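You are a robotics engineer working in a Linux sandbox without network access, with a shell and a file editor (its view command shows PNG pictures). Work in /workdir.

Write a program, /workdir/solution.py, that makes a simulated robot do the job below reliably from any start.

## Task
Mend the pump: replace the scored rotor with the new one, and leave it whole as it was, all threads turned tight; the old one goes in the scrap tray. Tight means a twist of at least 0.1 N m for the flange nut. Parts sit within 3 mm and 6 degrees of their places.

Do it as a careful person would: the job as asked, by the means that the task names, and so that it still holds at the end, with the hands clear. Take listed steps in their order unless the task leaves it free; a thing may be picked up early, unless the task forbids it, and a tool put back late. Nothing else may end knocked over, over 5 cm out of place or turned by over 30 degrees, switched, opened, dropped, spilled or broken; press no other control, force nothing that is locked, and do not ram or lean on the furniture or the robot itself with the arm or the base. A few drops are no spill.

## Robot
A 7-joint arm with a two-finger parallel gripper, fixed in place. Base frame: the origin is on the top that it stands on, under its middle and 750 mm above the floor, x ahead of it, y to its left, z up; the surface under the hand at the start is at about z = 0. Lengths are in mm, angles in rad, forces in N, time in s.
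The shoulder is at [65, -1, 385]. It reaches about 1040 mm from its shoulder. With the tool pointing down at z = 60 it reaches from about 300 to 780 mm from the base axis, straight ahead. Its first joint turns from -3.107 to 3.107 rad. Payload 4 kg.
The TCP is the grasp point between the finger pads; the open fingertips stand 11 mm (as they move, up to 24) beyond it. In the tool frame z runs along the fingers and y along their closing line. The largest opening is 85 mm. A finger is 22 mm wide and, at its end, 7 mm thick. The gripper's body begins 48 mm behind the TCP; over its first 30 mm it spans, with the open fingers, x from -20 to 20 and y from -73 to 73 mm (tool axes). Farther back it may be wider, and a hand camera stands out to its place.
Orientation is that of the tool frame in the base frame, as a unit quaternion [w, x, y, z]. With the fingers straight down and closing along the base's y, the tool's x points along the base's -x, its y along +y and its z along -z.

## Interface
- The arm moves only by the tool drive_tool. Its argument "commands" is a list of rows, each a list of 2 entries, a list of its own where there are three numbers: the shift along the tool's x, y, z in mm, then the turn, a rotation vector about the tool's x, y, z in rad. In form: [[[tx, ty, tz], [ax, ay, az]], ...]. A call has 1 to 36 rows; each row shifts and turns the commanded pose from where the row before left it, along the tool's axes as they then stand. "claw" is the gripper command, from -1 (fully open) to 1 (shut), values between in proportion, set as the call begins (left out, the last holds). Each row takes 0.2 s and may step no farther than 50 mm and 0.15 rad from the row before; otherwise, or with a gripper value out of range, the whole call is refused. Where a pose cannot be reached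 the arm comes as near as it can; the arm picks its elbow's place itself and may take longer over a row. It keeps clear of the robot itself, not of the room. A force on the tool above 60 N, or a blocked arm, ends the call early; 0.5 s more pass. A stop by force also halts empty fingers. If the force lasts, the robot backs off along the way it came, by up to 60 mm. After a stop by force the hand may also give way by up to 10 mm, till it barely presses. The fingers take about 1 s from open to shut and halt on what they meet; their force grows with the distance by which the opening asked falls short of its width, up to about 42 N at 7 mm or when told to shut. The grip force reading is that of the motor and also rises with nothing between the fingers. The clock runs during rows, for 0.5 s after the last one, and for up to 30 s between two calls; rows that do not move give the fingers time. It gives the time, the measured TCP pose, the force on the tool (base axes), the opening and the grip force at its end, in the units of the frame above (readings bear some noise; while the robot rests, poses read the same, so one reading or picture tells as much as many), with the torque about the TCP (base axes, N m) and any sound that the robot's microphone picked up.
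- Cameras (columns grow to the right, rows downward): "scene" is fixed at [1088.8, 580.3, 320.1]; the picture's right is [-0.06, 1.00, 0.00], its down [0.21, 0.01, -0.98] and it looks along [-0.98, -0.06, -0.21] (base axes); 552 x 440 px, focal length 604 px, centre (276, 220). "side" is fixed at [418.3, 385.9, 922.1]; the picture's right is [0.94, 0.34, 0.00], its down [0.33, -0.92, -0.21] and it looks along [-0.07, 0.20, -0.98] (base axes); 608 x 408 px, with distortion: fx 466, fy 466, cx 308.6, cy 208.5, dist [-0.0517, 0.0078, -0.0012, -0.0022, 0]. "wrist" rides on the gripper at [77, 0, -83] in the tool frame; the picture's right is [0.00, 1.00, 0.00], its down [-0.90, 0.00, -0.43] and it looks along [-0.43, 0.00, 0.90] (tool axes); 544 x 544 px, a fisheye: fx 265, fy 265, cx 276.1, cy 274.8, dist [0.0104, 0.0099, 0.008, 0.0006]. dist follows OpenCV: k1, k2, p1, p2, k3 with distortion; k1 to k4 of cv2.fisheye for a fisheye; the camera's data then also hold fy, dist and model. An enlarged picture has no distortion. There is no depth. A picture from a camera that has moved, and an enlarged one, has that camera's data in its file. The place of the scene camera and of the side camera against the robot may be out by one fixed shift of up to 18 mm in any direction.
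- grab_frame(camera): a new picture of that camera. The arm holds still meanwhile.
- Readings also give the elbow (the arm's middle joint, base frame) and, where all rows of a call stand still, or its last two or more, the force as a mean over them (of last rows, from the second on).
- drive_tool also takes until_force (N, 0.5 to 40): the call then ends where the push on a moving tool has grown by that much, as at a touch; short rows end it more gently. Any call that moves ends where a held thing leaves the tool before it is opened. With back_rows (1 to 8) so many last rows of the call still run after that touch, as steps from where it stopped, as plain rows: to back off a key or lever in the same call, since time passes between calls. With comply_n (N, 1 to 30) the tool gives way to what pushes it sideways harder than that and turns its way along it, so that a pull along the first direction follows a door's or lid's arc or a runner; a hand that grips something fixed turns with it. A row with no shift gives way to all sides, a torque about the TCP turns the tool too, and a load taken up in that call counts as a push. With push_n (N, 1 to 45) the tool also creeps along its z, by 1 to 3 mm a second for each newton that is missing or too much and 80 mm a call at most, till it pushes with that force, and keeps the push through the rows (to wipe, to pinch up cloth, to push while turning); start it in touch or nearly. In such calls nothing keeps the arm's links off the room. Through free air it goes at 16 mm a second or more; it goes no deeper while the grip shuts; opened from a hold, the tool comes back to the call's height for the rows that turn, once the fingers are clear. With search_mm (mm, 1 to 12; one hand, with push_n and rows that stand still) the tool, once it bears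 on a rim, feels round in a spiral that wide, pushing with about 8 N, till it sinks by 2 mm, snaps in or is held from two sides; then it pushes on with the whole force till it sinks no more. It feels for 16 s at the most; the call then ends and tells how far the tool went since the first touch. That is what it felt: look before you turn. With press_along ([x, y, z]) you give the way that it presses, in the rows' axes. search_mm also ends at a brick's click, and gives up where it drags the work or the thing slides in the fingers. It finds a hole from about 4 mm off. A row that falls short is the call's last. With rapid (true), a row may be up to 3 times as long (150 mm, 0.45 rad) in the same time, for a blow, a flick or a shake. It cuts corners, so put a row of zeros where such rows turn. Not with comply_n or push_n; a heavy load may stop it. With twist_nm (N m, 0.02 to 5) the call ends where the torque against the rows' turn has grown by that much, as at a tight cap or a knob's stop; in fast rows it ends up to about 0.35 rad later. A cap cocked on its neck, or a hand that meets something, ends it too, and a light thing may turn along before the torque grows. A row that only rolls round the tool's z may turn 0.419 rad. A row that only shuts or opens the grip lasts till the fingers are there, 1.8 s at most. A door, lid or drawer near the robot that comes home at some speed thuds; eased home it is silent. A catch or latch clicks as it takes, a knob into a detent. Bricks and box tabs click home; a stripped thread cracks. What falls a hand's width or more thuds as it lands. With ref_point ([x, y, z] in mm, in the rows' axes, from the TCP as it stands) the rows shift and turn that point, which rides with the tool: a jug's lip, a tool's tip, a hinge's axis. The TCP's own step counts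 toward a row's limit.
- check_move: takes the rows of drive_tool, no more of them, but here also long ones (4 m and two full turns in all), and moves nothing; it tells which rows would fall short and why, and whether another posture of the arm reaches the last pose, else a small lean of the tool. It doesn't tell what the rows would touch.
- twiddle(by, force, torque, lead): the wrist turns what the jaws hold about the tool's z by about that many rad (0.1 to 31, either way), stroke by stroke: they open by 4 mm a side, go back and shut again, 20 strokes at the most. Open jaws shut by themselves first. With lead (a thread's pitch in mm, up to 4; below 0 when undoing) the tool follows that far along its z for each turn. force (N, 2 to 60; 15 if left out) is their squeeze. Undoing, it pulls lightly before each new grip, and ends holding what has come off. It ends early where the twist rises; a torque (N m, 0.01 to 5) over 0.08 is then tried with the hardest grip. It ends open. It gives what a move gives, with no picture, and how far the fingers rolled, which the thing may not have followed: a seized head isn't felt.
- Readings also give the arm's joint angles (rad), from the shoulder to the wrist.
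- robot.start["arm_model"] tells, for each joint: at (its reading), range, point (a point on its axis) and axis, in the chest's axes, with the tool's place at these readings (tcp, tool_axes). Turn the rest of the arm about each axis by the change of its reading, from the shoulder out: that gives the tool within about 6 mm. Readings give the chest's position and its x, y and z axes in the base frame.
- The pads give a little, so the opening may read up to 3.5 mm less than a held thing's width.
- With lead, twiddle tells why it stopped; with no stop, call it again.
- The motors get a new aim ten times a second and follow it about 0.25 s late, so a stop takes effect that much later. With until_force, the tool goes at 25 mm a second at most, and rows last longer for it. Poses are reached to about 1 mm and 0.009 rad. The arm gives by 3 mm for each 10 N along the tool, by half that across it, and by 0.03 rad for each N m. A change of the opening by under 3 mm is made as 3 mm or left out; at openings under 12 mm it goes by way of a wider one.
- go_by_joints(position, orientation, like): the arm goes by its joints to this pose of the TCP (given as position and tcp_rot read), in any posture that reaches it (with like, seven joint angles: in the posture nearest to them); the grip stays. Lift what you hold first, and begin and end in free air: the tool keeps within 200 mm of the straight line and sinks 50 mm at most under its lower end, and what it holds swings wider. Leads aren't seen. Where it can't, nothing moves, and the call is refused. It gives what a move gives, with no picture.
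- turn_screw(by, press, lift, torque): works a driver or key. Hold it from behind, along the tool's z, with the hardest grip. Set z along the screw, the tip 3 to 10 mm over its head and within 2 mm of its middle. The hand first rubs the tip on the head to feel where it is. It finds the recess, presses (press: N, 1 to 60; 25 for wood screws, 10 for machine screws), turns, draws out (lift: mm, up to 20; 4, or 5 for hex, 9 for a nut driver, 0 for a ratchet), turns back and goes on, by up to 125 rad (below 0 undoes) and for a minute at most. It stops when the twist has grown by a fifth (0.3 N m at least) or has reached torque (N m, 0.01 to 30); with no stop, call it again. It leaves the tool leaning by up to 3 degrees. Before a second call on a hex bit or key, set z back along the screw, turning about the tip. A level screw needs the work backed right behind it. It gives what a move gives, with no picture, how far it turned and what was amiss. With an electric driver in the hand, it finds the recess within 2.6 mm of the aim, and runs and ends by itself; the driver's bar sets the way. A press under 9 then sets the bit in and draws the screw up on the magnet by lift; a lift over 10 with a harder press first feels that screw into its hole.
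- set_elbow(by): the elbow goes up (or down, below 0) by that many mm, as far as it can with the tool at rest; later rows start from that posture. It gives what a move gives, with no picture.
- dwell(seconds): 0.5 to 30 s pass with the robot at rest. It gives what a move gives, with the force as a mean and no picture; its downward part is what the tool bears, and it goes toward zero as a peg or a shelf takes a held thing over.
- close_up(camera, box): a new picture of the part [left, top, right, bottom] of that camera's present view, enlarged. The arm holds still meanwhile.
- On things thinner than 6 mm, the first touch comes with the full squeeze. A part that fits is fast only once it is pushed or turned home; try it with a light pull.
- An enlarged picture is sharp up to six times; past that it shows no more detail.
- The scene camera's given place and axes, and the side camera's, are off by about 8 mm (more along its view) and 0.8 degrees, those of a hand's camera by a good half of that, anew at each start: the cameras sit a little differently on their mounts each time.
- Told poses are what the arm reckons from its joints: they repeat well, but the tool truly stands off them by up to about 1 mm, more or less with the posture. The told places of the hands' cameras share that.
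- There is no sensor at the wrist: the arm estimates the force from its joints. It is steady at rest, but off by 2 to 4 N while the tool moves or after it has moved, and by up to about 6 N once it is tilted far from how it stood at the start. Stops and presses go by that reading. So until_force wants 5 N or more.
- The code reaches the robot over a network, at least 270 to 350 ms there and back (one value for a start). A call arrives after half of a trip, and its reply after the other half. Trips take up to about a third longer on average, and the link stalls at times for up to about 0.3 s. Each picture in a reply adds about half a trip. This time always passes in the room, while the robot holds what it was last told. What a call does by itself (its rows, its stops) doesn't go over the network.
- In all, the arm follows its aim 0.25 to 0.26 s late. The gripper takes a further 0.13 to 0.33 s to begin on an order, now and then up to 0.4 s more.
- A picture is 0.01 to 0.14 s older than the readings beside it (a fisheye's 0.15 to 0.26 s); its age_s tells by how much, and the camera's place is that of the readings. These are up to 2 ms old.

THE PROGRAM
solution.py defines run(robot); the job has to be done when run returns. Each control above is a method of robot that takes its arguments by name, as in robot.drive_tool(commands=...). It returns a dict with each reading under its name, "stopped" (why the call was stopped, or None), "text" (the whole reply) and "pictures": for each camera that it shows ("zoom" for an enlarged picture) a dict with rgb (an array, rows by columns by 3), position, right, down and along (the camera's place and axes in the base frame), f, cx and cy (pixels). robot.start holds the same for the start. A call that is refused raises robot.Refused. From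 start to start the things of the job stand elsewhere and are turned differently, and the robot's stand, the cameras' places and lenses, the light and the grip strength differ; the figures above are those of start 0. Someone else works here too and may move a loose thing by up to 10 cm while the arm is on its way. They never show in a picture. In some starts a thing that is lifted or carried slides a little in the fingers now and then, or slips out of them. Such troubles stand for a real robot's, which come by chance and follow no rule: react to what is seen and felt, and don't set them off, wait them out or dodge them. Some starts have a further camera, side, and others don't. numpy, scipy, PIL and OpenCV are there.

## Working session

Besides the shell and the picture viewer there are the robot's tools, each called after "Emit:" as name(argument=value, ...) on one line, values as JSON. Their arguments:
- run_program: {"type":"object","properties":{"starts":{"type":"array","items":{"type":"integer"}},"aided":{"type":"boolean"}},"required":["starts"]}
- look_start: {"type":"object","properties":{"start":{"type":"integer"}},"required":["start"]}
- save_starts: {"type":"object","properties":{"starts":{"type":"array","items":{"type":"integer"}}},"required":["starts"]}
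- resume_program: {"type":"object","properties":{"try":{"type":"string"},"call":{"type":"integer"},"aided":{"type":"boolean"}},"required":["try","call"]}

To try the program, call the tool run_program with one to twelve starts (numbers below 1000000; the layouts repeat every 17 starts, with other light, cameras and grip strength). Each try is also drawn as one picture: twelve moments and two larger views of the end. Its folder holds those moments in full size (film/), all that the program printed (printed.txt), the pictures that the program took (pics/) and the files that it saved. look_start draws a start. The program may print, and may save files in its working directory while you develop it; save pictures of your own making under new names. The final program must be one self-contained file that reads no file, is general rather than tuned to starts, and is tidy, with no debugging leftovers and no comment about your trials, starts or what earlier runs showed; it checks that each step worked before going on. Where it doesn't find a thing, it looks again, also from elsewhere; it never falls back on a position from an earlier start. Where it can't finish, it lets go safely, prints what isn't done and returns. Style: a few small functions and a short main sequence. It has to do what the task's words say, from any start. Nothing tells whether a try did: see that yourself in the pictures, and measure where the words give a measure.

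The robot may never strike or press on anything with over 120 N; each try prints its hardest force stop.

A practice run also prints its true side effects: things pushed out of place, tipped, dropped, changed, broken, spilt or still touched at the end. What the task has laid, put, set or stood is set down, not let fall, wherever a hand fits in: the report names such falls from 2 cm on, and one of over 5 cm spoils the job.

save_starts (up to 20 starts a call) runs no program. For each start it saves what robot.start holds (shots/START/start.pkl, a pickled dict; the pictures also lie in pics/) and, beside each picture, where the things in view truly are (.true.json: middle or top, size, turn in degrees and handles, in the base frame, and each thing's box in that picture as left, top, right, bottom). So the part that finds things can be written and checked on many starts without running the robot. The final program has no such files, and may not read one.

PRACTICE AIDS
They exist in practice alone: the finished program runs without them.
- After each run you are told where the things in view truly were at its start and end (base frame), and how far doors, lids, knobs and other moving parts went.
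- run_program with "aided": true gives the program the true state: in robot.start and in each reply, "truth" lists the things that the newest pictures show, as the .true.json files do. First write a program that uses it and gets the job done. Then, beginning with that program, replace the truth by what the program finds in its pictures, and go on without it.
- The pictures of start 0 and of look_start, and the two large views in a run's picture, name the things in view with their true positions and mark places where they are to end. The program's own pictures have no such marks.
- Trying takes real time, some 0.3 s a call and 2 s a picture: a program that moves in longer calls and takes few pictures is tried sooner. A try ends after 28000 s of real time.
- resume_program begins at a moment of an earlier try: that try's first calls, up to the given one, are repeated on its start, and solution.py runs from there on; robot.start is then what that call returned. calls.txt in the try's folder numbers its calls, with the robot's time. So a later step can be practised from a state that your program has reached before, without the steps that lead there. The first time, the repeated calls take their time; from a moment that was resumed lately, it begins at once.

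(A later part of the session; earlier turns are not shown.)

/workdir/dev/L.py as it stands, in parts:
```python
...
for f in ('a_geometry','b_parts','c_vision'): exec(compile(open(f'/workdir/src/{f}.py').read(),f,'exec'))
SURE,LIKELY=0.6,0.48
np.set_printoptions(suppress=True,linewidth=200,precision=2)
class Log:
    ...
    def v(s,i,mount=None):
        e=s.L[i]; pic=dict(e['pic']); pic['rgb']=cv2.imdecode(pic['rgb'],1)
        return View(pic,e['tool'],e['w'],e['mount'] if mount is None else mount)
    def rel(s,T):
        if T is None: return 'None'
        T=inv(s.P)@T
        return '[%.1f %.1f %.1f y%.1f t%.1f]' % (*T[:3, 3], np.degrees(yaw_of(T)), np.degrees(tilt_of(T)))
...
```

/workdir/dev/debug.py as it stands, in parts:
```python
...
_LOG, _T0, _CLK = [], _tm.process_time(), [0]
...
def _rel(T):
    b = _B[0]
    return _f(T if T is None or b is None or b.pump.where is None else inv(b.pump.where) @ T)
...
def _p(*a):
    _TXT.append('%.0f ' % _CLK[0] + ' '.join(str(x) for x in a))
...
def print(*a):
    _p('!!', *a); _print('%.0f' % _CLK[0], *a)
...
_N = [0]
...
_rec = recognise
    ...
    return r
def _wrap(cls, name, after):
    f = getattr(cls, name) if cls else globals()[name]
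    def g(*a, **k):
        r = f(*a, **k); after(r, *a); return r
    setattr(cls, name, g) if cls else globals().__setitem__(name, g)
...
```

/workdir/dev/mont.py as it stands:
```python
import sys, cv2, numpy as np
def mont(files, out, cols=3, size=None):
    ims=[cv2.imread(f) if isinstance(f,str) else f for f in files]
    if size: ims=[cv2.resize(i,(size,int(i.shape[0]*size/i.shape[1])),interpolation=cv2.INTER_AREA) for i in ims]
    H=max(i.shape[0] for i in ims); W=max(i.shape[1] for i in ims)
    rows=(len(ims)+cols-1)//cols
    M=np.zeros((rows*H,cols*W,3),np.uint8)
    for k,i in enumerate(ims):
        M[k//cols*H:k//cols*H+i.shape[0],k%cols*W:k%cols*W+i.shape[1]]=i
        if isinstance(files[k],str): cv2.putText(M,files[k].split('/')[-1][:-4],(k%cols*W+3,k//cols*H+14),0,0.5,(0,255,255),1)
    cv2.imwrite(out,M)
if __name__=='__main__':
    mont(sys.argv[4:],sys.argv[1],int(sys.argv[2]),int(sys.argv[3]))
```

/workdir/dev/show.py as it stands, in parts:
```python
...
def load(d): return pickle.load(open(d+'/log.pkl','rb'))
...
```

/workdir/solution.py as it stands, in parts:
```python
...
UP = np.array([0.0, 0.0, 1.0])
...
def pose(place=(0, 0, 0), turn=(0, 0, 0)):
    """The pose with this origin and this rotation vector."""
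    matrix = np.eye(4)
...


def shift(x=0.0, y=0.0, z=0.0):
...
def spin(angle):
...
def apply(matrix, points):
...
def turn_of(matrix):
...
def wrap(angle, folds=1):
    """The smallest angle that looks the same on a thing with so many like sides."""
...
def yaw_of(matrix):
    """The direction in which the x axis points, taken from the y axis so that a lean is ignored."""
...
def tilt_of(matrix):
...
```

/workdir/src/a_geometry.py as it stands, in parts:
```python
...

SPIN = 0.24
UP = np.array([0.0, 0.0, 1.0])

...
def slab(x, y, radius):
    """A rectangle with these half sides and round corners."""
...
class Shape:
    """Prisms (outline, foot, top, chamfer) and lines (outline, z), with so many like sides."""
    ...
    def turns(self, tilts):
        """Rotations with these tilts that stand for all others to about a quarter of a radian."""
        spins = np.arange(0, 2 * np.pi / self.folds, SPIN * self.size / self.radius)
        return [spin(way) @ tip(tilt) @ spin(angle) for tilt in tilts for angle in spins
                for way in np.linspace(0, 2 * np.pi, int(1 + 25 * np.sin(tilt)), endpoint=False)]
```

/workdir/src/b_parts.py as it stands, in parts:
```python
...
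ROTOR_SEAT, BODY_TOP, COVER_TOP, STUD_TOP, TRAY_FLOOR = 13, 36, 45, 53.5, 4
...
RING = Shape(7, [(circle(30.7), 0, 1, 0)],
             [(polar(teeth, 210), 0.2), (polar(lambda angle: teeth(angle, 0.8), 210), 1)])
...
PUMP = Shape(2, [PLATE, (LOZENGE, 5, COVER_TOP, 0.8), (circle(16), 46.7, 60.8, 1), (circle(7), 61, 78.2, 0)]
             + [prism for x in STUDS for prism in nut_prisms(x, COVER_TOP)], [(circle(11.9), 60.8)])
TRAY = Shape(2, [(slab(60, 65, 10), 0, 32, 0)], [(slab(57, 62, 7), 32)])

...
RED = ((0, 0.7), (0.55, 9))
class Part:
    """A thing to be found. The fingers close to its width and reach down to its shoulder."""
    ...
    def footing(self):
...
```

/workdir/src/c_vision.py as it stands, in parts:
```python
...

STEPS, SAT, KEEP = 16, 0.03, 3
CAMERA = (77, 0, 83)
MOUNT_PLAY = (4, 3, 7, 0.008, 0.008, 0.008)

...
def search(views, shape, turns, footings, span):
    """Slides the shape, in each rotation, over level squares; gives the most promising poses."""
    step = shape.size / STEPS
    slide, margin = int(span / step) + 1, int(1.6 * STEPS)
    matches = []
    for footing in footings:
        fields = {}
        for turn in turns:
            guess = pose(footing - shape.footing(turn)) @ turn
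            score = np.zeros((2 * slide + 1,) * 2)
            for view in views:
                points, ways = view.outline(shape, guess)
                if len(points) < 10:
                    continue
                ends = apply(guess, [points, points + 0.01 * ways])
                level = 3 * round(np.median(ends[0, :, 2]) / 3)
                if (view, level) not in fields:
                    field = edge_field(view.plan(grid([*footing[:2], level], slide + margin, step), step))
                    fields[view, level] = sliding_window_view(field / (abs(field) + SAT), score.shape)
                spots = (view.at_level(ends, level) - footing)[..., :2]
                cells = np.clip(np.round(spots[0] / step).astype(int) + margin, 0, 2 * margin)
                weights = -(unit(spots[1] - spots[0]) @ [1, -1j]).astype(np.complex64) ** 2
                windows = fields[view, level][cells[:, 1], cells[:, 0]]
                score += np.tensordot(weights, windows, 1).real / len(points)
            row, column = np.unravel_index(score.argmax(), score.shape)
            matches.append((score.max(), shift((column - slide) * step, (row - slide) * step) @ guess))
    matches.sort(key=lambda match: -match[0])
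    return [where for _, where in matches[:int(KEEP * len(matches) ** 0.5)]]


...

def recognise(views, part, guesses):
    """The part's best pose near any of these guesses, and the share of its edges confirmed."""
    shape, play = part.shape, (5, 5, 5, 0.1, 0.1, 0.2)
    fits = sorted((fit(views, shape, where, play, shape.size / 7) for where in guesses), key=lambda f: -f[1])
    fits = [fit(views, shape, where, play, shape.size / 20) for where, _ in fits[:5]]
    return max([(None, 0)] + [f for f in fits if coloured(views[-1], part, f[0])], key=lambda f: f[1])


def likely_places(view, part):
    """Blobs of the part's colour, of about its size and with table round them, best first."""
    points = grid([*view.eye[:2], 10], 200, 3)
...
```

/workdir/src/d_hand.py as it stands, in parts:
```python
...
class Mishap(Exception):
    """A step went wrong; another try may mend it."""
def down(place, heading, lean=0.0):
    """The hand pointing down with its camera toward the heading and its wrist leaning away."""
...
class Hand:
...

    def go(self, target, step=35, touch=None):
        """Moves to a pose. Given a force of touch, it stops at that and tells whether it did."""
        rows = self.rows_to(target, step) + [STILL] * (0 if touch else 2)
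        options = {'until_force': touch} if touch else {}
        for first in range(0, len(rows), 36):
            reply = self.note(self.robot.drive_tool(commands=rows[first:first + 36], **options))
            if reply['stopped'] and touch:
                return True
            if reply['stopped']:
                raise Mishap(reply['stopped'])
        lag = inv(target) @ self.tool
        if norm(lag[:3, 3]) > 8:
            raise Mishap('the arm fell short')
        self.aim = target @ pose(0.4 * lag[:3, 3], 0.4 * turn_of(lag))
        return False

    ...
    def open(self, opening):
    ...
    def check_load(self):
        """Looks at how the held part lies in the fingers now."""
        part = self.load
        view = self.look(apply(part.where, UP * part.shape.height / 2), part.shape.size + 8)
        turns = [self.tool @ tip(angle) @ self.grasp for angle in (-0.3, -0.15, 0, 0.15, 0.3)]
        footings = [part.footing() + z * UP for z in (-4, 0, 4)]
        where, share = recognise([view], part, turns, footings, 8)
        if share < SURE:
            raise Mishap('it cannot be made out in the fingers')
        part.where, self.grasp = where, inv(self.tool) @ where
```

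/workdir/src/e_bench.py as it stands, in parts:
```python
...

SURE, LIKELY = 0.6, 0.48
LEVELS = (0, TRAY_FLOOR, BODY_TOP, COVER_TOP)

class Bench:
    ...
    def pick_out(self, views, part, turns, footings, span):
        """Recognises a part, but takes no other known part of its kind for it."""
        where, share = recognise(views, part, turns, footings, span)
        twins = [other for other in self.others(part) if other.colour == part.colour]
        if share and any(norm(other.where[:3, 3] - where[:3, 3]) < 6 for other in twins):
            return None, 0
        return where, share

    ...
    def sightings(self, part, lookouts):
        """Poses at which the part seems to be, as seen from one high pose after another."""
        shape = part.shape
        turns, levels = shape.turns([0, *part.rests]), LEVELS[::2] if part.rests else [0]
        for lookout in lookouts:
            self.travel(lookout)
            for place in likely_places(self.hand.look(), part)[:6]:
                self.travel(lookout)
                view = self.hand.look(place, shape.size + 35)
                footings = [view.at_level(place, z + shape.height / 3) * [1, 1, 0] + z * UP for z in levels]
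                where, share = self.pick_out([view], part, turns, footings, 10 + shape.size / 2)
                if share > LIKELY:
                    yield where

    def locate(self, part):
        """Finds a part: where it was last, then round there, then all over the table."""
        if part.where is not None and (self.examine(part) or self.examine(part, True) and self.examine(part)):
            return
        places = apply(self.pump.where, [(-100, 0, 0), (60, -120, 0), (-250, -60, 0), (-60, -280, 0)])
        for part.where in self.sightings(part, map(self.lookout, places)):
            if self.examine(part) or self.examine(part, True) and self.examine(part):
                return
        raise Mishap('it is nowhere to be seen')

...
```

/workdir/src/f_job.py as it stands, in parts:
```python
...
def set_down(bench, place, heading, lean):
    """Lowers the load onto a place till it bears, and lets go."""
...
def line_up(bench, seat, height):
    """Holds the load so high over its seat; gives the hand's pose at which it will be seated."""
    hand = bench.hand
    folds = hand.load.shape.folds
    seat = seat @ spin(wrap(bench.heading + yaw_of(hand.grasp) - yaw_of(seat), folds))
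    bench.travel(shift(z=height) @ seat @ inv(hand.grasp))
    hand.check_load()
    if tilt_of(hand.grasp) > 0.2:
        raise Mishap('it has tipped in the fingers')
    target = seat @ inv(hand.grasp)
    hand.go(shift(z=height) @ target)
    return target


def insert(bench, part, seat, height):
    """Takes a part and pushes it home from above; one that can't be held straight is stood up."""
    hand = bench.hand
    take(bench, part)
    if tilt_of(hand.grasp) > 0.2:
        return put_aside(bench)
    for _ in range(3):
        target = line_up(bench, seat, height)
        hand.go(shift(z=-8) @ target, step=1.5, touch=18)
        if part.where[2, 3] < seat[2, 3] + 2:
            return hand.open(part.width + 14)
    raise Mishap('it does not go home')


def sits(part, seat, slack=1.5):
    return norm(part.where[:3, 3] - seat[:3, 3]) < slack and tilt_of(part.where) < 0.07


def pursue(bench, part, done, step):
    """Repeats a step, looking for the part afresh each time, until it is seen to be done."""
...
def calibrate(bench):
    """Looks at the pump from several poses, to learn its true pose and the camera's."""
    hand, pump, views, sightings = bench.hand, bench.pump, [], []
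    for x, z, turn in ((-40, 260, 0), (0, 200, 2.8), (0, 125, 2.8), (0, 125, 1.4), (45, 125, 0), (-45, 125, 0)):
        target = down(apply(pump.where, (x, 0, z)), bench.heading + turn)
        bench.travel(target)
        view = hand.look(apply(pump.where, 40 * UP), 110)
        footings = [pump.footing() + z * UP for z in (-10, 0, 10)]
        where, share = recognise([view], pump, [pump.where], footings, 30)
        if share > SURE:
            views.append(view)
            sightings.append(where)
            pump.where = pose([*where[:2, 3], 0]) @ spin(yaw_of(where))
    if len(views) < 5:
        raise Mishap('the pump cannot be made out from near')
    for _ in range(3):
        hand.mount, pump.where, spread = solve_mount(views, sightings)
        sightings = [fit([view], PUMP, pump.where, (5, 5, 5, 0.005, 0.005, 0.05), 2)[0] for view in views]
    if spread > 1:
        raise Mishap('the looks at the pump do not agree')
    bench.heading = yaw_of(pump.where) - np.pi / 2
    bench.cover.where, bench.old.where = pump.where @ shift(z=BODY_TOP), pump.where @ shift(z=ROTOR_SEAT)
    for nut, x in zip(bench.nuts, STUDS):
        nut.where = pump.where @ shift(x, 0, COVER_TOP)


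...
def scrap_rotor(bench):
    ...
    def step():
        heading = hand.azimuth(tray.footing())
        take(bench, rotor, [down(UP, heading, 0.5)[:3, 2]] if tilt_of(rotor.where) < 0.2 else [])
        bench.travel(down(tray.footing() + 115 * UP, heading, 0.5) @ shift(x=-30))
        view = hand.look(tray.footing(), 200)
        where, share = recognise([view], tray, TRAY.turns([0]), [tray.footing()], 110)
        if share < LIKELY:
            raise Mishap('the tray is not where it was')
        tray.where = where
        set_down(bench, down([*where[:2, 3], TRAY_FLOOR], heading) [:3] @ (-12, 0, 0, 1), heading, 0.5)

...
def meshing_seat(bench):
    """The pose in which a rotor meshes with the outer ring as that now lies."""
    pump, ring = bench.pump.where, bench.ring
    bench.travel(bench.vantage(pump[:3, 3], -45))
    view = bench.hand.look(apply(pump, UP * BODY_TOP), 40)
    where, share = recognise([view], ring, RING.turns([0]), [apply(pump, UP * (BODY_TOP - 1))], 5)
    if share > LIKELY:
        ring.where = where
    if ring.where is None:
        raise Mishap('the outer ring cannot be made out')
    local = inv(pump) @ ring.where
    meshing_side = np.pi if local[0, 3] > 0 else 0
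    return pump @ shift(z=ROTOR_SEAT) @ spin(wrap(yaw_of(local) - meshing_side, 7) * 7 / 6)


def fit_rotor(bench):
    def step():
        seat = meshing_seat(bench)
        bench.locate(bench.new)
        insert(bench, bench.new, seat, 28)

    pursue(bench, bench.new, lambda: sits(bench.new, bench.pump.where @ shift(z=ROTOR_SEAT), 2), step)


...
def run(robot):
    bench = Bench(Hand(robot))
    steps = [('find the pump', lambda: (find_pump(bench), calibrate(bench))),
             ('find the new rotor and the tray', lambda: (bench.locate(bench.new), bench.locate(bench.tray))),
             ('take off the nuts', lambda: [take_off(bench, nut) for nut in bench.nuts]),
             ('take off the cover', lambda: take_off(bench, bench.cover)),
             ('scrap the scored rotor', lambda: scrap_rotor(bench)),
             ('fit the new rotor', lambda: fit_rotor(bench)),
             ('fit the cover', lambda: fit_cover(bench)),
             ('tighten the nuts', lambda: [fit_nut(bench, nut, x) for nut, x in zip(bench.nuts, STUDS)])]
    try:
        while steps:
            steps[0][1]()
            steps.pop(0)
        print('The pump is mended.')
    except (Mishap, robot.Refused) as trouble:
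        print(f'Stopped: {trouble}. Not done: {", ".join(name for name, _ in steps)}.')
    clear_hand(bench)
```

View /workdir/pics/m.png

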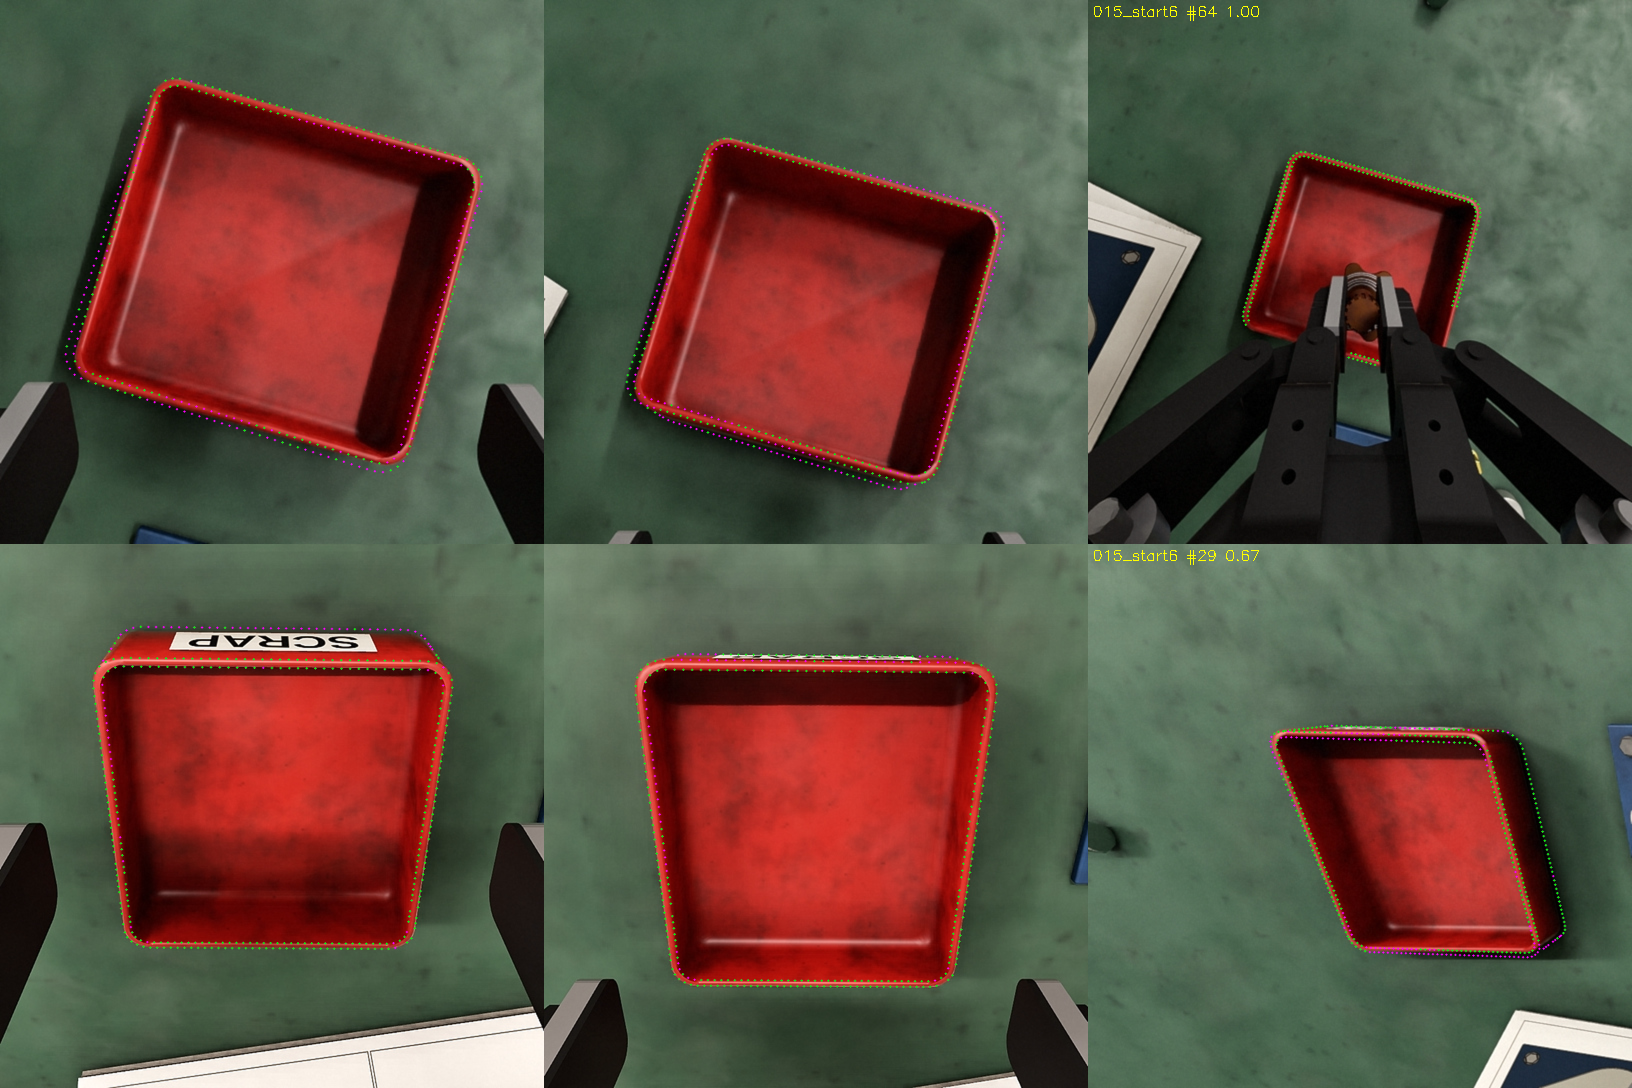

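```bash
cd /workdir; python3 - <<'E'
p='src/c_vision.py'; s=open(p).read()
s=s.replace("STEPS, SAT, KEEP = 16, 0.03, 3\n","").replace("shape.size / STEPS","shape.size / 20").replace("int(1.6 * STEPS)","32").replace("+ SAT)","+ 0.1)").replace("int(KEEP * len(matches) ** 0.5)","int(8 + 1.5 * len(matches) ** 0.5)")
open(p,'w').write(s)
p='src/a_geometry.py'; s=open(p).read()
s=s.replace("SPIN * self.size","0.13 * self.size").replace("SPIN = 0.24\n","")
open(p,'w').write(s)
E
cat > dev/u2.py <<'E'
import sys,time; sys.path.insert(0,'dev')
from L import *
V={'old':TRAY,'outer':Shape(2,[(slab(60,65,10),0,32,0)]),'top':Shape(2,[(slab(60,65,10),31,32,0)]),'foot':Shape(2,[(slab(59,64,10),1,31,0),(slab(60,65,10),31,32,0)])}
for name in ['015_start14','015_start4','015_start6']:
    lg=Log(name)
    for i,e in enumerate(lg.L):
        for n,(T,s),ids,fo,span in e['res']:
            if n!='scrap tray' or T is None: continue
            out=[]
            for k,sh in V.items():
                views=[lg.v(j) for j in ids]; part=Part('t',sh,RED)
                W,s=recognise(views,part,search(views,sh,sh.turns([0]),fo,span)); out.append('%s %.2f'%(lg.rel(W),s))
            print(name[4:],ids,*out)
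E
OMP_NUM_THREADS=1 python3 dev/u2.py
```

```text
start14 [17] [199.1 19.6 0.2 y178.9 t2.0] 0.72 [199.9 19.8 -1.3 y-0.1 t0.7] 0.92 [217.5 32.6 -25.9 y91.0 t3.4] 0.89 [200.4 20.1 -1.5 y0.7 t1.1] 0.77
start14 [18, 19] [200.1 19.8 -0.8 y0.0 t0.2] 0.82 [200.2 20.9 -1.1 y-0.1 t1.8] 0.81 [200.5 20.5 -24.1 y88.5 t7.3] 0.61 [199.1 18.8 -1.8 y-0.1 t1.5] 0.59
start14 [56] [200.4 19.9 -1.0 y-0.1 t0.1] 0.98 [200.3 19.9 -1.3 y-0.0 t0.3] 0.99 [202.0 32.0 -28.2 y90.3 t0.9] 0.84 [201.0 20.0 -2.4 y1.6 t1.8] 0.66
start14 [59, 60] [200.2 19.4 -0.6 y-179.9 t0.3] 0.76 [200.1 21.5 -1.8 y0.1 t1.6] 0.73 [193.1 17.4 -29.2 y1.1 t4.4] 0.65 [198.3 19.6 -1.3 y0.3 t3.0] 0.63
start4 [19] [199.5 19.9 -0.5 y0.2 t0.5] 0.85 [200.4 20.2 -1.4 y-0.1 t0.5] 0.83 [213.4 24.4 -17.5 y0.2 t0.7] 0.92 [201.3 20.7 -2.4 y0.5 t0.7] 0.78
start4 [20, 21] [200.1 19.6 -1.1 y-0.1 t0.5] 0.80 [200.1 19.5 -1.2 y-0.0 t0.1] 0.95 [195.0 36.6 -28.6 y0.1 t0.6] 0.70 [200.4 20.1 -0.4 y0.1 t1.6] 0.56
start4 [54] [200.2 19.4 -1.0 y0.0 t0.7] 1.00 [200.2 19.4 -1.4 y-0.1 t0.3] 1.00 [201.8 30.2 -26.3 y88.7 t6.6] 0.82 [200.7 20.2 -3.6 y1.0 t4.6] 0.63
start4 [57, 58] [200.0 19.1 0.2 y0.3 t1.2] 0.70 [200.0 19.3 -0.7 y0.2 t0.9] 0.79 [200.1 30.0 -29.4 y89.2 t7.5] 0.55 [200.8 19.5 -2.8 y0.3 t2.0] 0.64
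start6 [29] [199.0 19.6 -0.8 y0.3 t0.7] 0.85 [200.5 20.1 -2.5 y-0.2 t0.5] 0.87 [213.1 24.0 -18.3 y0.2 t0.7] 0.91 [194.3 18.7 2.8 y-0.2 t2.5] 0.77
start6 [30, 31] [200.2 19.5 -0.8 y-0.2 t0.4] 0.74 [200.7 19.5 -2.1 y-0.1 t1.5] 0.88 [195.3 33.6 -30.8 y0.4 t6.0] 0.54 [199.7 18.4 -1.2 y0.1 t0.5] 0.61
start6 [64] [200.3 19.5 -0.4 y0.1 t0.9] 1.00 [199.0 20.5 -4.1 y-0.1 t0.8] 0.97 [202.9 31.5 -27.9 y90.3 t1.2] 0.88 [199.0 20.6 -0.4 y-0.1 t0.7] 0.59
start6 [67, 68] [199.8 22.1 -0.1 y-0.2 t0.6] 0.62 [200.9 19.3 -2.9 y0.6 t2.1] 0.85 [201.8 31.4 -26.1 y89.6 t4.7] 0.67 [199.2 20.4 -1.2 y0.3 t1.2] 0.65
```

```bash
cd /workdir; python3 - <<'E'
def sub(p,pairs):
    s=open(p).read()
    for a,b in pairs:
        assert s.count(a)==1,(p,a,s.count(a))
        s=s.replace(a,b)
    open(p,'w').write(s)
sub('src/b_parts.py',[("0, 32, 0)], [(slab(57, 62, 7), 32)])","0, 32, 0)])")])
sub('src/d_hand.py',[
("""        if norm(lag[:3, 3]) > 8:
            raise Mishap('the arm fell short')
        self.aim = target @ pose(0.4 * lag[:3, 3], 0.4 * turn_of(lag))
""","""        self.aim = target if touch else target @ pose(0.4 * lag[:3, 3], 0.4 * turn_of(lag))
        if norm(lag[:3, 3]) > 8 + touch / 2:
            self.aim = self.tool
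            raise Mishap('the arm fell short')
"""),("step=35, touch=None","step=35, touch=0"),
("where, share = recognise([view], part, turns, footings, 8)","where, share = recognise([view], part, turns + search([view], part.shape, turns, footings, 8))"),
("if share < SURE:","if share < LIKELY:"),
])
sub('src/e_bench.py',[
("SURE, LIKELY = 0.6, 0.48\n",""),
("""        where, share = recognise(views, part, turns, footings, span)
""","""        guesses = search(views, part.shape, turns, footings, span)
        where, share = recognise(views, part, guesses + [part.where] * (part.where is not None))
"""),
("""                if share > LIKELY:
                    yield where""","""                if share > LIKELY and 280 < norm((where[:3, 3] - self.hand.shoulder)[:2]) < 950:
                    yield where"""),
("""        places = apply(self.pump.where, [(-100, 0, 0), (60, -120, 0), (-250, -60, 0), (-60, -280, 0)])
""","""        places = apply(self.pump.where, [(-100, 0, 0), (60, -120, 0), (-250, -60, 0), (-60, -280, 0)])
"""),
])
sub('src/c_vision.py',[("MOUNT_PLAY = (","SURE, LIKELY = 0.6, 0.5\nMOUNT_PLAY = (")])
sub('src/f_job.py',[
("""    folds = hand.load.shape.folds
    seat = seat @ spin(wrap(bench.heading + yaw_of(hand.grasp) - yaw_of(seat), folds))
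""","""    turn = bench.heading + yaw_of(hand.grasp) - yaw_of(seat)
    seat = seat @ spin(turn - wrap(turn, hand.load.shape.folds))
"""),
("hand.go(shift(z=-8) @ target, step=1.5, touch=18)","hand.go(shift(z=-13) @ target, step=1.5, touch=18)"),
("""def sits(part, seat, slack=1.5):
    return norm(part.where[:3, 3] - seat[:3, 3]) < slack and tilt_of(part.where) < 0.07
""","""def sits(part, seat):
    return norm(part.where[:3, 3] - seat[:3, 3]) < 2.5 and tilt_of(part.where) < 0.07
"""),
("shift(z=ROTOR_SEAT), 2), step)","shift(z=ROTOR_SEAT)), step)"),
("recognise([view], pump, [pump.where], footings, 30)","recognise([view], pump, search([view], PUMP, [pump.where], footings, 30))"),
("recognise([view], tray, TRAY.turns([0]), [tray.footing()], 110)","recognise([view], tray, search([view], TRAY, TRAY.turns([0]), [tray.footing()], 110))"),
("""    where, share = recognise([view], ring, RING.turns([0]), [apply(pump, UP * (BODY_TOP - 1))], 5)
""","""    guesses = search([view], RING, RING.turns([0]), [apply(pump, UP * (BODY_TOP - 1))], 5)
    where, share = recognise([view], ring, guesses)
"""),
("set_down(bench, down([*where[:2, 3], TRAY_FLOOR], heading) [:3] @ (-12, 0, 0, 1), heading, 0.5)","set_down(bench, apply(down(where[:3, 3], heading), (-12, 0, TRAY_FLOOR)), heading, 0.5)"),
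("lambda: (bench.locate(bench.new), bench.locate(bench.tray))","lambda: [pursue(bench, part, lambda: True, None) for part in (bench.new, bench.tray)]"),
])
s=open('dev/debug.py').read()
a=s.index('def recognise('); b=s.index('def _wrap(')
s=s[:a]+'''def recognise(views, part, guesses):
    r = _rec(views, part, guesses)
    _p('  see', part.name, [v.id for v in views], 'n', len(guesses), _rel(r[0]), '%.2f' % r[1], 'cpu %.0f' % (_tm.process_time() - _T0), 'call', _N[0])
    _LOG[views[-1].id]['res'].append((part.name, r, [v.id for v in views], *_S))
    return r
_S, _search = [None, None], search
def search(views, shape, turns, footings, span):
    _S[:] = footings, span
    return _search(views, shape, turns, footings, span)
'''+s[b:]
open('dev/debug.py','w').write(s)
s=open('dev/L.py').read().replace("SURE,LIKELY=0.6,0.48\n",""); open('dev/L.py','w').write(s)
E
python3 dev/build.py debug; python3 -m pyflakes solution.py 2>/dev/null | head
```

```text
1094 lines
```

Emit:
run_program(starts=[2,4,6,7,9,11,12,16])

```text
start 2: the program ran to its end; ended at 670 s after 205 calls; force stops 0; side effects: pump rotor worn is still touched; picture: runs/016_start2/film.png
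truly, at the start (base frame, mm): new rotor middle [272.0, 414.0, 33.0], turned -110.0 degrees; pump cover middle [325.0, 537.0, 49.0], turned 45.0 degrees; flange nut middle [290.0, 502.0, 51.0], turned 45.0 degrees; flange nut middle [361.0, 573.0, 51.0], turned 45.0 degrees; scored rotor middle [325.0, 537.0, 46.0], turned 45.0 degrees; pump scrap top [453.0, 693.0, 4.0], turned 45.0 degrees
truly, at the end (base frame, mm): outer rotor middle [323.0, 535.0, 29.0], turned 44.0 degrees; new rotor middle [272.0, 414.0, 33.0], turned -110.0 degrees; pump cover middle [413.0, 450.0, 13.0], turned 45.0 degrees; flange nut middle [337.0, 414.0, 5.0], turned 105.0 degrees; flange nut middle [450.0, 526.0, 5.0], turned -75.0 degrees; scored rotor middle [437.0, 693.0, 37.0], turned 45.0 degrees; pump scrap top [453.0, 693.0, 4.0], turned 45.0 degrees; scrap tray middle [453.0, 693.0, 16.0], turned 45.0 degrees; bolt middle [622.0, 863.0, 9.0], turned 45.0 degrees; leaflet middle [137.0, 753.0, 133.0], turned 48.0 degrees
670 scored rotor: something is in the way of setting it down
670 scored rotor: there is no free table to set it on
670 scored rotor: there is no free table to set it on
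670 scored rotor: there is no free table to set it on
670 scored rotor: there is no free table to set it on
670 scored rotor: there is no free table to set it on
670 scored rotor: there is no free table to set it on
670 scored rotor: there is no free table to set it on
670 Stopped: the scored rotor did not get to its place. Not done: scrap the scored rotor, fit the new rotor, fit the cover, tighten the nuts.
670 The hand is not clear: there is no free table to set it on
cpu 19

start 4: the program ran to its end; ended at 1296 s after 334 calls; force stops 0; side effects: none; picture: runs/016_start4/film.png
truly, at the start (base frame, mm): new rotor middle [110.0, 438.0, 33.0], turned 69.0 degrees; pump cover middle [325.0, 537.0, 49.0], turned 45.0 degrees; flange nut middle [290.0, 502.0, 51.0], turned 45.0 degrees; flange nut middle [361.0, 573.0, 51.0], turned 45.0 degrees; scored rotor middle [325.0, 537.0, 46.0], turned 45.0 degrees; pump scrap top [452.0, 693.0, 4.0], turned 45.0 degrees; scrap tray middle [452.0, 693.0, 16.0], turned 45.0 degrees; leaflet middle [149.0, 712.0, 133.0], turned 42.0 degrees
truly, at the end (base frame, mm): new rotor middle [325.0, 538.0, 46.0], turned 45.0 degrees; pump cover middle [326.0, 538.0, 49.0], turned 45.0 degrees; flange nut middle [290.0, 502.0, 51.0], turned 83.0 degrees; flange nut middle [361.0, 573.0, 51.0], turned -97.0 degrees; scored rotor middle [447.0, 684.0, 37.0], turned 45.0 degrees; pump scrap top [452.0, 693.0, 4.0], turned 45.0 degrees; scrap tray middle [452.0, 693.0, 16.0], turned 45.0 degrees; leaflet middle [149.0, 712.0, 133.0], turned 42.0 degrees; bolt middle [622.0, 863.0, 9.0], turned 45.0 degrees
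1293 The pump is mended.
cpu 28

start 6: the program ran to its end; ended at 1235 s after 329 calls; force stops 0; side effects: none; picture: runs/016_start6/film.png
truly, at the start (base frame, mm): new rotor middle [169.0, 354.0, 33.0], turned -97.0 degrees; pump cover middle [325.0, 537.0, 49.0], turned 45.0 degrees; flange nut middle [290.0, 502.0, 51.0], turned 45.0 degrees; flange nut middle [361.0, 573.0, 51.0], turned 45.0 degrees; scored rotor middle [325.0, 537.0, 46.0], turned 45.0 degrees; pump scrap top [452.0, 693.0, 4.0], turned 45.0 degrees; leaflet middle [130.0, 729.0, 133.0], turned 34.0 degrees; red flat connector middle [-3.0, 258.0, 8.0], turned -45.0 degrees; blue flat connector middle [32.0, 223.0, 8.0], turned -45.0 degrees; yellow flat connector middle [67.0, 188.0, 8.0], turned -45.0 degrees
truly, at the end (base frame, mm): new rotor middle [325.0, 538.0, 46.0], turned -75.0 degrees; pump cover middle [325.0, 538.0, 49.0], turned 45.0 degrees; flange nut middle [290.0, 502.0, 51.0], turned 89.0 degrees; flange nut middle [361.0, 573.0, 51.0], turned -89.0 degrees; scored rotor middle [447.0, 683.0, 37.0], turned 45.0 degrees; pump scrap top [452.0, 693.0, 4.0], turned 45.0 degrees; scrap tray middle [452.0, 693.0, 16.0], turned 45.0 degrees; leaflet middle [130.0, 729.0, 133.0], turned 34.0 degrees; bolt middle [622.0, 863.0, 9.0], turned 45.0 degrees
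1232 The pump is mended.
cpu 27

start 7: the program ran to its end; ended at 669 s after 197 calls; force stops 0; side effects: pump rotor worn is still touched; picture: runs/016_start7/film.png
truly, at the start (base frame, mm): new rotor middle [221.0, 330.0, 33.0], turned 117.0 degrees; pump cover middle [255.0, 537.0, 49.0], turned 45.0 degrees; flange nut middle [219.0, 502.0, 51.0], turned 45.0 degrees; flange nut middle [290.0, 573.0, 51.0], turned 45.0 degrees; scored rotor middle [255.0, 537.0, 46.0], turned 45.0 degrees; pump scrap top [382.0, 693.0, 4.0], turned 45.0 degrees
truly, at the end (base frame, mm): outer rotor middle [253.0, 535.0, 29.0], turned 45.0 degrees; new rotor middle [221.0, 330.0, 33.0], turned 117.0 degrees; pump cover middle [342.0, 450.0, 13.0], turned 45.0 degrees; flange nut middle [266.0, 413.0, 5.0], turned 105.0 degrees; flange nut middle [379.0, 526.0, 5.0], turned -75.0 degrees; scored rotor middle [368.0, 690.0, 37.0], turned 45.0 degrees; pump scrap top [382.0, 693.0, 4.0], turned 45.0 degrees; scrap tray middle [382.0, 693.0, 16.0], turned 45.0 degrees; bolt middle [552.0, 863.0, 9.0], turned 45.0 degrees; leaflet middle [106.0, 783.0, 133.0], turned 47.0 degrees
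669 scored rotor: the arm fell short
669 scored rotor: there is no free table to set it on
669 scored rotor: there is no free table to set it on
669 scored rotor: there is no free table to set it on
669 scored rotor: there is no free table to set it on
669 scored rotor: there is no free table to set it on
669 scored rotor: there is no free table to set it on
669 scored rotor: there is no free table to set it on
669 Stopped: the scored rotor did not get to its place. Not done: scrap the scored rotor, fit the new rotor, fit the cover, tighten the nuts.
669 The hand is not clear: there is no free table to set it on
cpu 16

start 9: the program ran to its end; ended at 1256 s after 329 calls; force stops 0; side effects: none; picture: runs/016_start9/film.png
truly, at the start (base frame, mm): new rotor middle [189.0, 367.0, 33.0], turned 4.0 degrees; pump cover middle [255.0, 537.0, 49.0], turned 45.0 degrees; flange nut middle [219.0, 502.0, 51.0], turned 45.0 degrees; flange nut middle [290.0, 573.0, 51.0], turned 45.0 degrees; scored rotor middle [255.0, 537.0, 46.0], turned 45.0 degrees; pump scrap top [382.0, 693.0, 4.0], turned 45.0 degrees; red flat connector middle [-74.0, 258.0, 8.0], turned -45.0 degrees; leaflet middle [88.0, 716.0, 133.0], turned 35.0 degrees; blue flat connector middle [-39.0, 223.0, 8.0], turned -45.0 degrees; yellow flat connector middle [-3.0, 188.0, 8.0], turned -45.0 degrees; hook-up chart middle [-434.0, 321.0, 158.0], turned 45.0 degrees
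truly, at the end (base frame, mm): new rotor middle [255.0, 538.0, 46.0], turned -15.0 degrees; pump cover middle [255.0, 538.0, 49.0], turned 45.0 degrees; flange nut middle [219.0, 502.0, 51.0], turned 89.0 degrees; flange nut middle [290.0, 573.0, 51.0], turned -88.0 degrees; scored rotor middle [377.0, 682.0, 37.0], turned 45.0 degrees; pump scrap top [382.0, 693.0, 4.0], turned 45.0 degrees; scrap tray middle [382.0, 693.0, 16.0], turned 45.0 degrees; leaflet middle [88.0, 716.0, 133.0], turned 35.0 degrees; bolt middle [552.0, 863.0, 9.0], turned 45.0 degrees
1253 The pump is mended.
cpu 28

start 11: the program ran to its end; ended at 1239 s after 334 calls; force stops 0; side effects: none; picture: runs/016_start11/film.png
truly, at the start (base frame, mm): new rotor middle [297.0, 353.0, 33.0], turned -99.0 degrees; pump cover middle [510.0, 250.0, 49.0], turned 0.0 degrees; flange nut middle [460.0, 250.0, 51.0], turned 0.0 degrees; flange nut middle [560.0, 250.0, 51.0], turned 0.0 degrees; scored rotor middle [510.0, 250.0, 46.0], turned 0.0 degrees; pump scrap top [710.0, 270.0, 4.0], turned 0.0 degrees; red flat connector middle [81.0, 285.0, 8.0], turned -90.0 degrees; hook-up chart middle [-130.0, 584.0, 158.0], turned 0.0 degrees; blue flat connector middle [81.0, 235.0, 8.0], turned -90.0 degrees; yellow flat connector middle [81.0, 185.0, 8.0], turned -90.0 degrees; leaflet middle [600.0, 467.0, 133.0], turned -2.0 degrees
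truly, at the end (base frame, mm): new rotor middle [510.0, 250.0, 46.0], turned -120.0 degrees; pump cover middle [511.0, 250.0, 49.0], turned 0.0 degrees; flange nut middle [460.0, 250.0, 51.0], turned 44.0 degrees; flange nut middle [560.0, 250.0, 51.0], turned 44.0 degrees; scored rotor middle [700.0, 265.0, 37.0], turned 0.0 degrees; pump scrap top [710.0, 270.0, 4.0], turned 0.0 degrees; leaflet middle [600.0, 467.0, 133.0], turned -2.0 degrees; scrap tray middle [710.0, 270.0, 16.0], turned 0.0 degrees; bolt middle [950.0, 270.0, 9.0], turned 0.0 degrees
1236 The pump is mended.
cpu 32

start 12: the program ran to its end; ended at 727 s after 232 calls; force stops 0; side effects: pump rotor worn is still touched; picture: runs/016_start12/film.png
truly, at the start (base frame, mm): new rotor middle [240.0, 575.0, 33.0], turned 82.0 degrees; pump cover middle [361.0, 573.0, 49.0], turned 45.0 degrees; flange nut middle [325.0, 537.0, 51.0], turned 45.0 degrees; flange nut middle [396.0, 608.0, 51.0], turned 45.0 degrees; scored rotor middle [361.0, 573.0, 46.0], turned 45.0 degrees; pump scrap top [488.0, 728.0, 4.0], turned 45.0 degrees; red flat connector middle [32.0, 294.0, 8.0], turned -45.0 degrees; blue flat connector middle [67.0, 258.0, 8.0], turned -45.0 degrees; leaflet middle [130.0, 724.0, 133.0], turned 35.0 degrees; yellow flat connector middle [103.0, 223.0, 8.0], turned -45.0 degrees
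truly, at the end (base frame, mm): outer rotor middle [358.0, 571.0, 29.0], turned 45.0 degrees; new rotor middle [240.0, 575.0, 33.0], turned 82.0 degrees; pump cover middle [380.0, 366.0, 13.0], turned 45.0 degrees; flange nut middle [368.0, 449.0, 5.0], turned -75.0 degrees; flange nut middle [461.0, 537.0, 5.0], turned 165.0 degrees; scored rotor middle [475.0, 731.0, 37.0], turned 46.0 degrees; pump scrap top [488.0, 728.0, 4.0], turned 45.0 degrees; scrap tray middle [488.0, 728.0, 16.0], turned 45.0 degrees; bolt middle [657.0, 898.0, 9.0], turned 45.0 degrees; leaflet middle [130.0, 724.0, 133.0], turned 35.0 degrees
727 scored rotor: something is in the way of setting it down
727 scored rotor: there is no free table to set it on
727 scored rotor: there is no free table to set it on
727 scored rotor: there is no free table to set it on
727 scored rotor: there is no free table to set it on
727 scored rotor: there is no free table to set it on
727 scored rotor: there is no free table to set it on
727 scored rotor: there is no free table to set it on
727 Stopped: the scored rotor did not get to its place. Not done: scrap the scored rotor, fit the new rotor, fit the cover, tighten the nuts.
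727 The hand is not clear: there is no free table to set it on
cpu 20

start 16: the program ran to its end; ended at 1459 s after 745 calls; force stops 0; side effects: none; picture: runs/016_start16/film.png
truly, at the start (base frame, mm): new rotor middle [390.0, 610.0, 33.0], turned 31.0 degrees; pump cover middle [254.0, 608.0, 49.0], turned 45.0 degrees; flange nut middle [219.0, 573.0, 51.0], turned 45.0 degrees; flange nut middle [290.0, 644.0, 51.0], turned 45.0 degrees; scored rotor middle [254.0, 608.0, 46.0], turned 45.0 degrees; pump scrap top [382.0, 764.0, 4.0], turned 45.0 degrees; blue flat connector middle [-39.0, 294.0, 8.0], turned -45.0 degrees; yellow flat connector middle [-3.0, 258.0, 8.0], turned -45.0 degrees; red flat connector middle [-74.0, 329.0, 8.0], turned -45.0 degrees
truly, at the end (base frame, mm): outer rotor middle [253.0, 606.0, 29.0], turned 44.0 degrees; new rotor middle [390.0, 610.0, 33.0], turned 31.0 degrees; pump cover middle [330.0, 485.0, 13.0], turned 45.0 degrees; flange nut middle [252.0, 510.0, 5.0], turned -164.0 degrees; flange nut middle [347.0, 564.0, 5.0], turned -75.0 degrees; scored rotor middle [378.0, 754.0, 37.0], turned 48.0 degrees; pump scrap top [382.0, 764.0, 4.0], turned 45.0 degrees; scrap tray middle [382.0, 764.0, 16.0], turned 45.0 degrees; leaflet middle [120.0, 846.0, 133.0], turned 42.0 degrees; bolt middle [551.0, 933.0, 9.0], turned 45.0 degrees
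313 nut 1: it slipped out of the fingers
1140 scored rotor: it slipped out of the fingers
1456 Stopped: the scored rotor did not get to its place. Not done: scrap the scored rotor, fit the new rotor, fit the cover, tighten the nuts.
cpu 67
```

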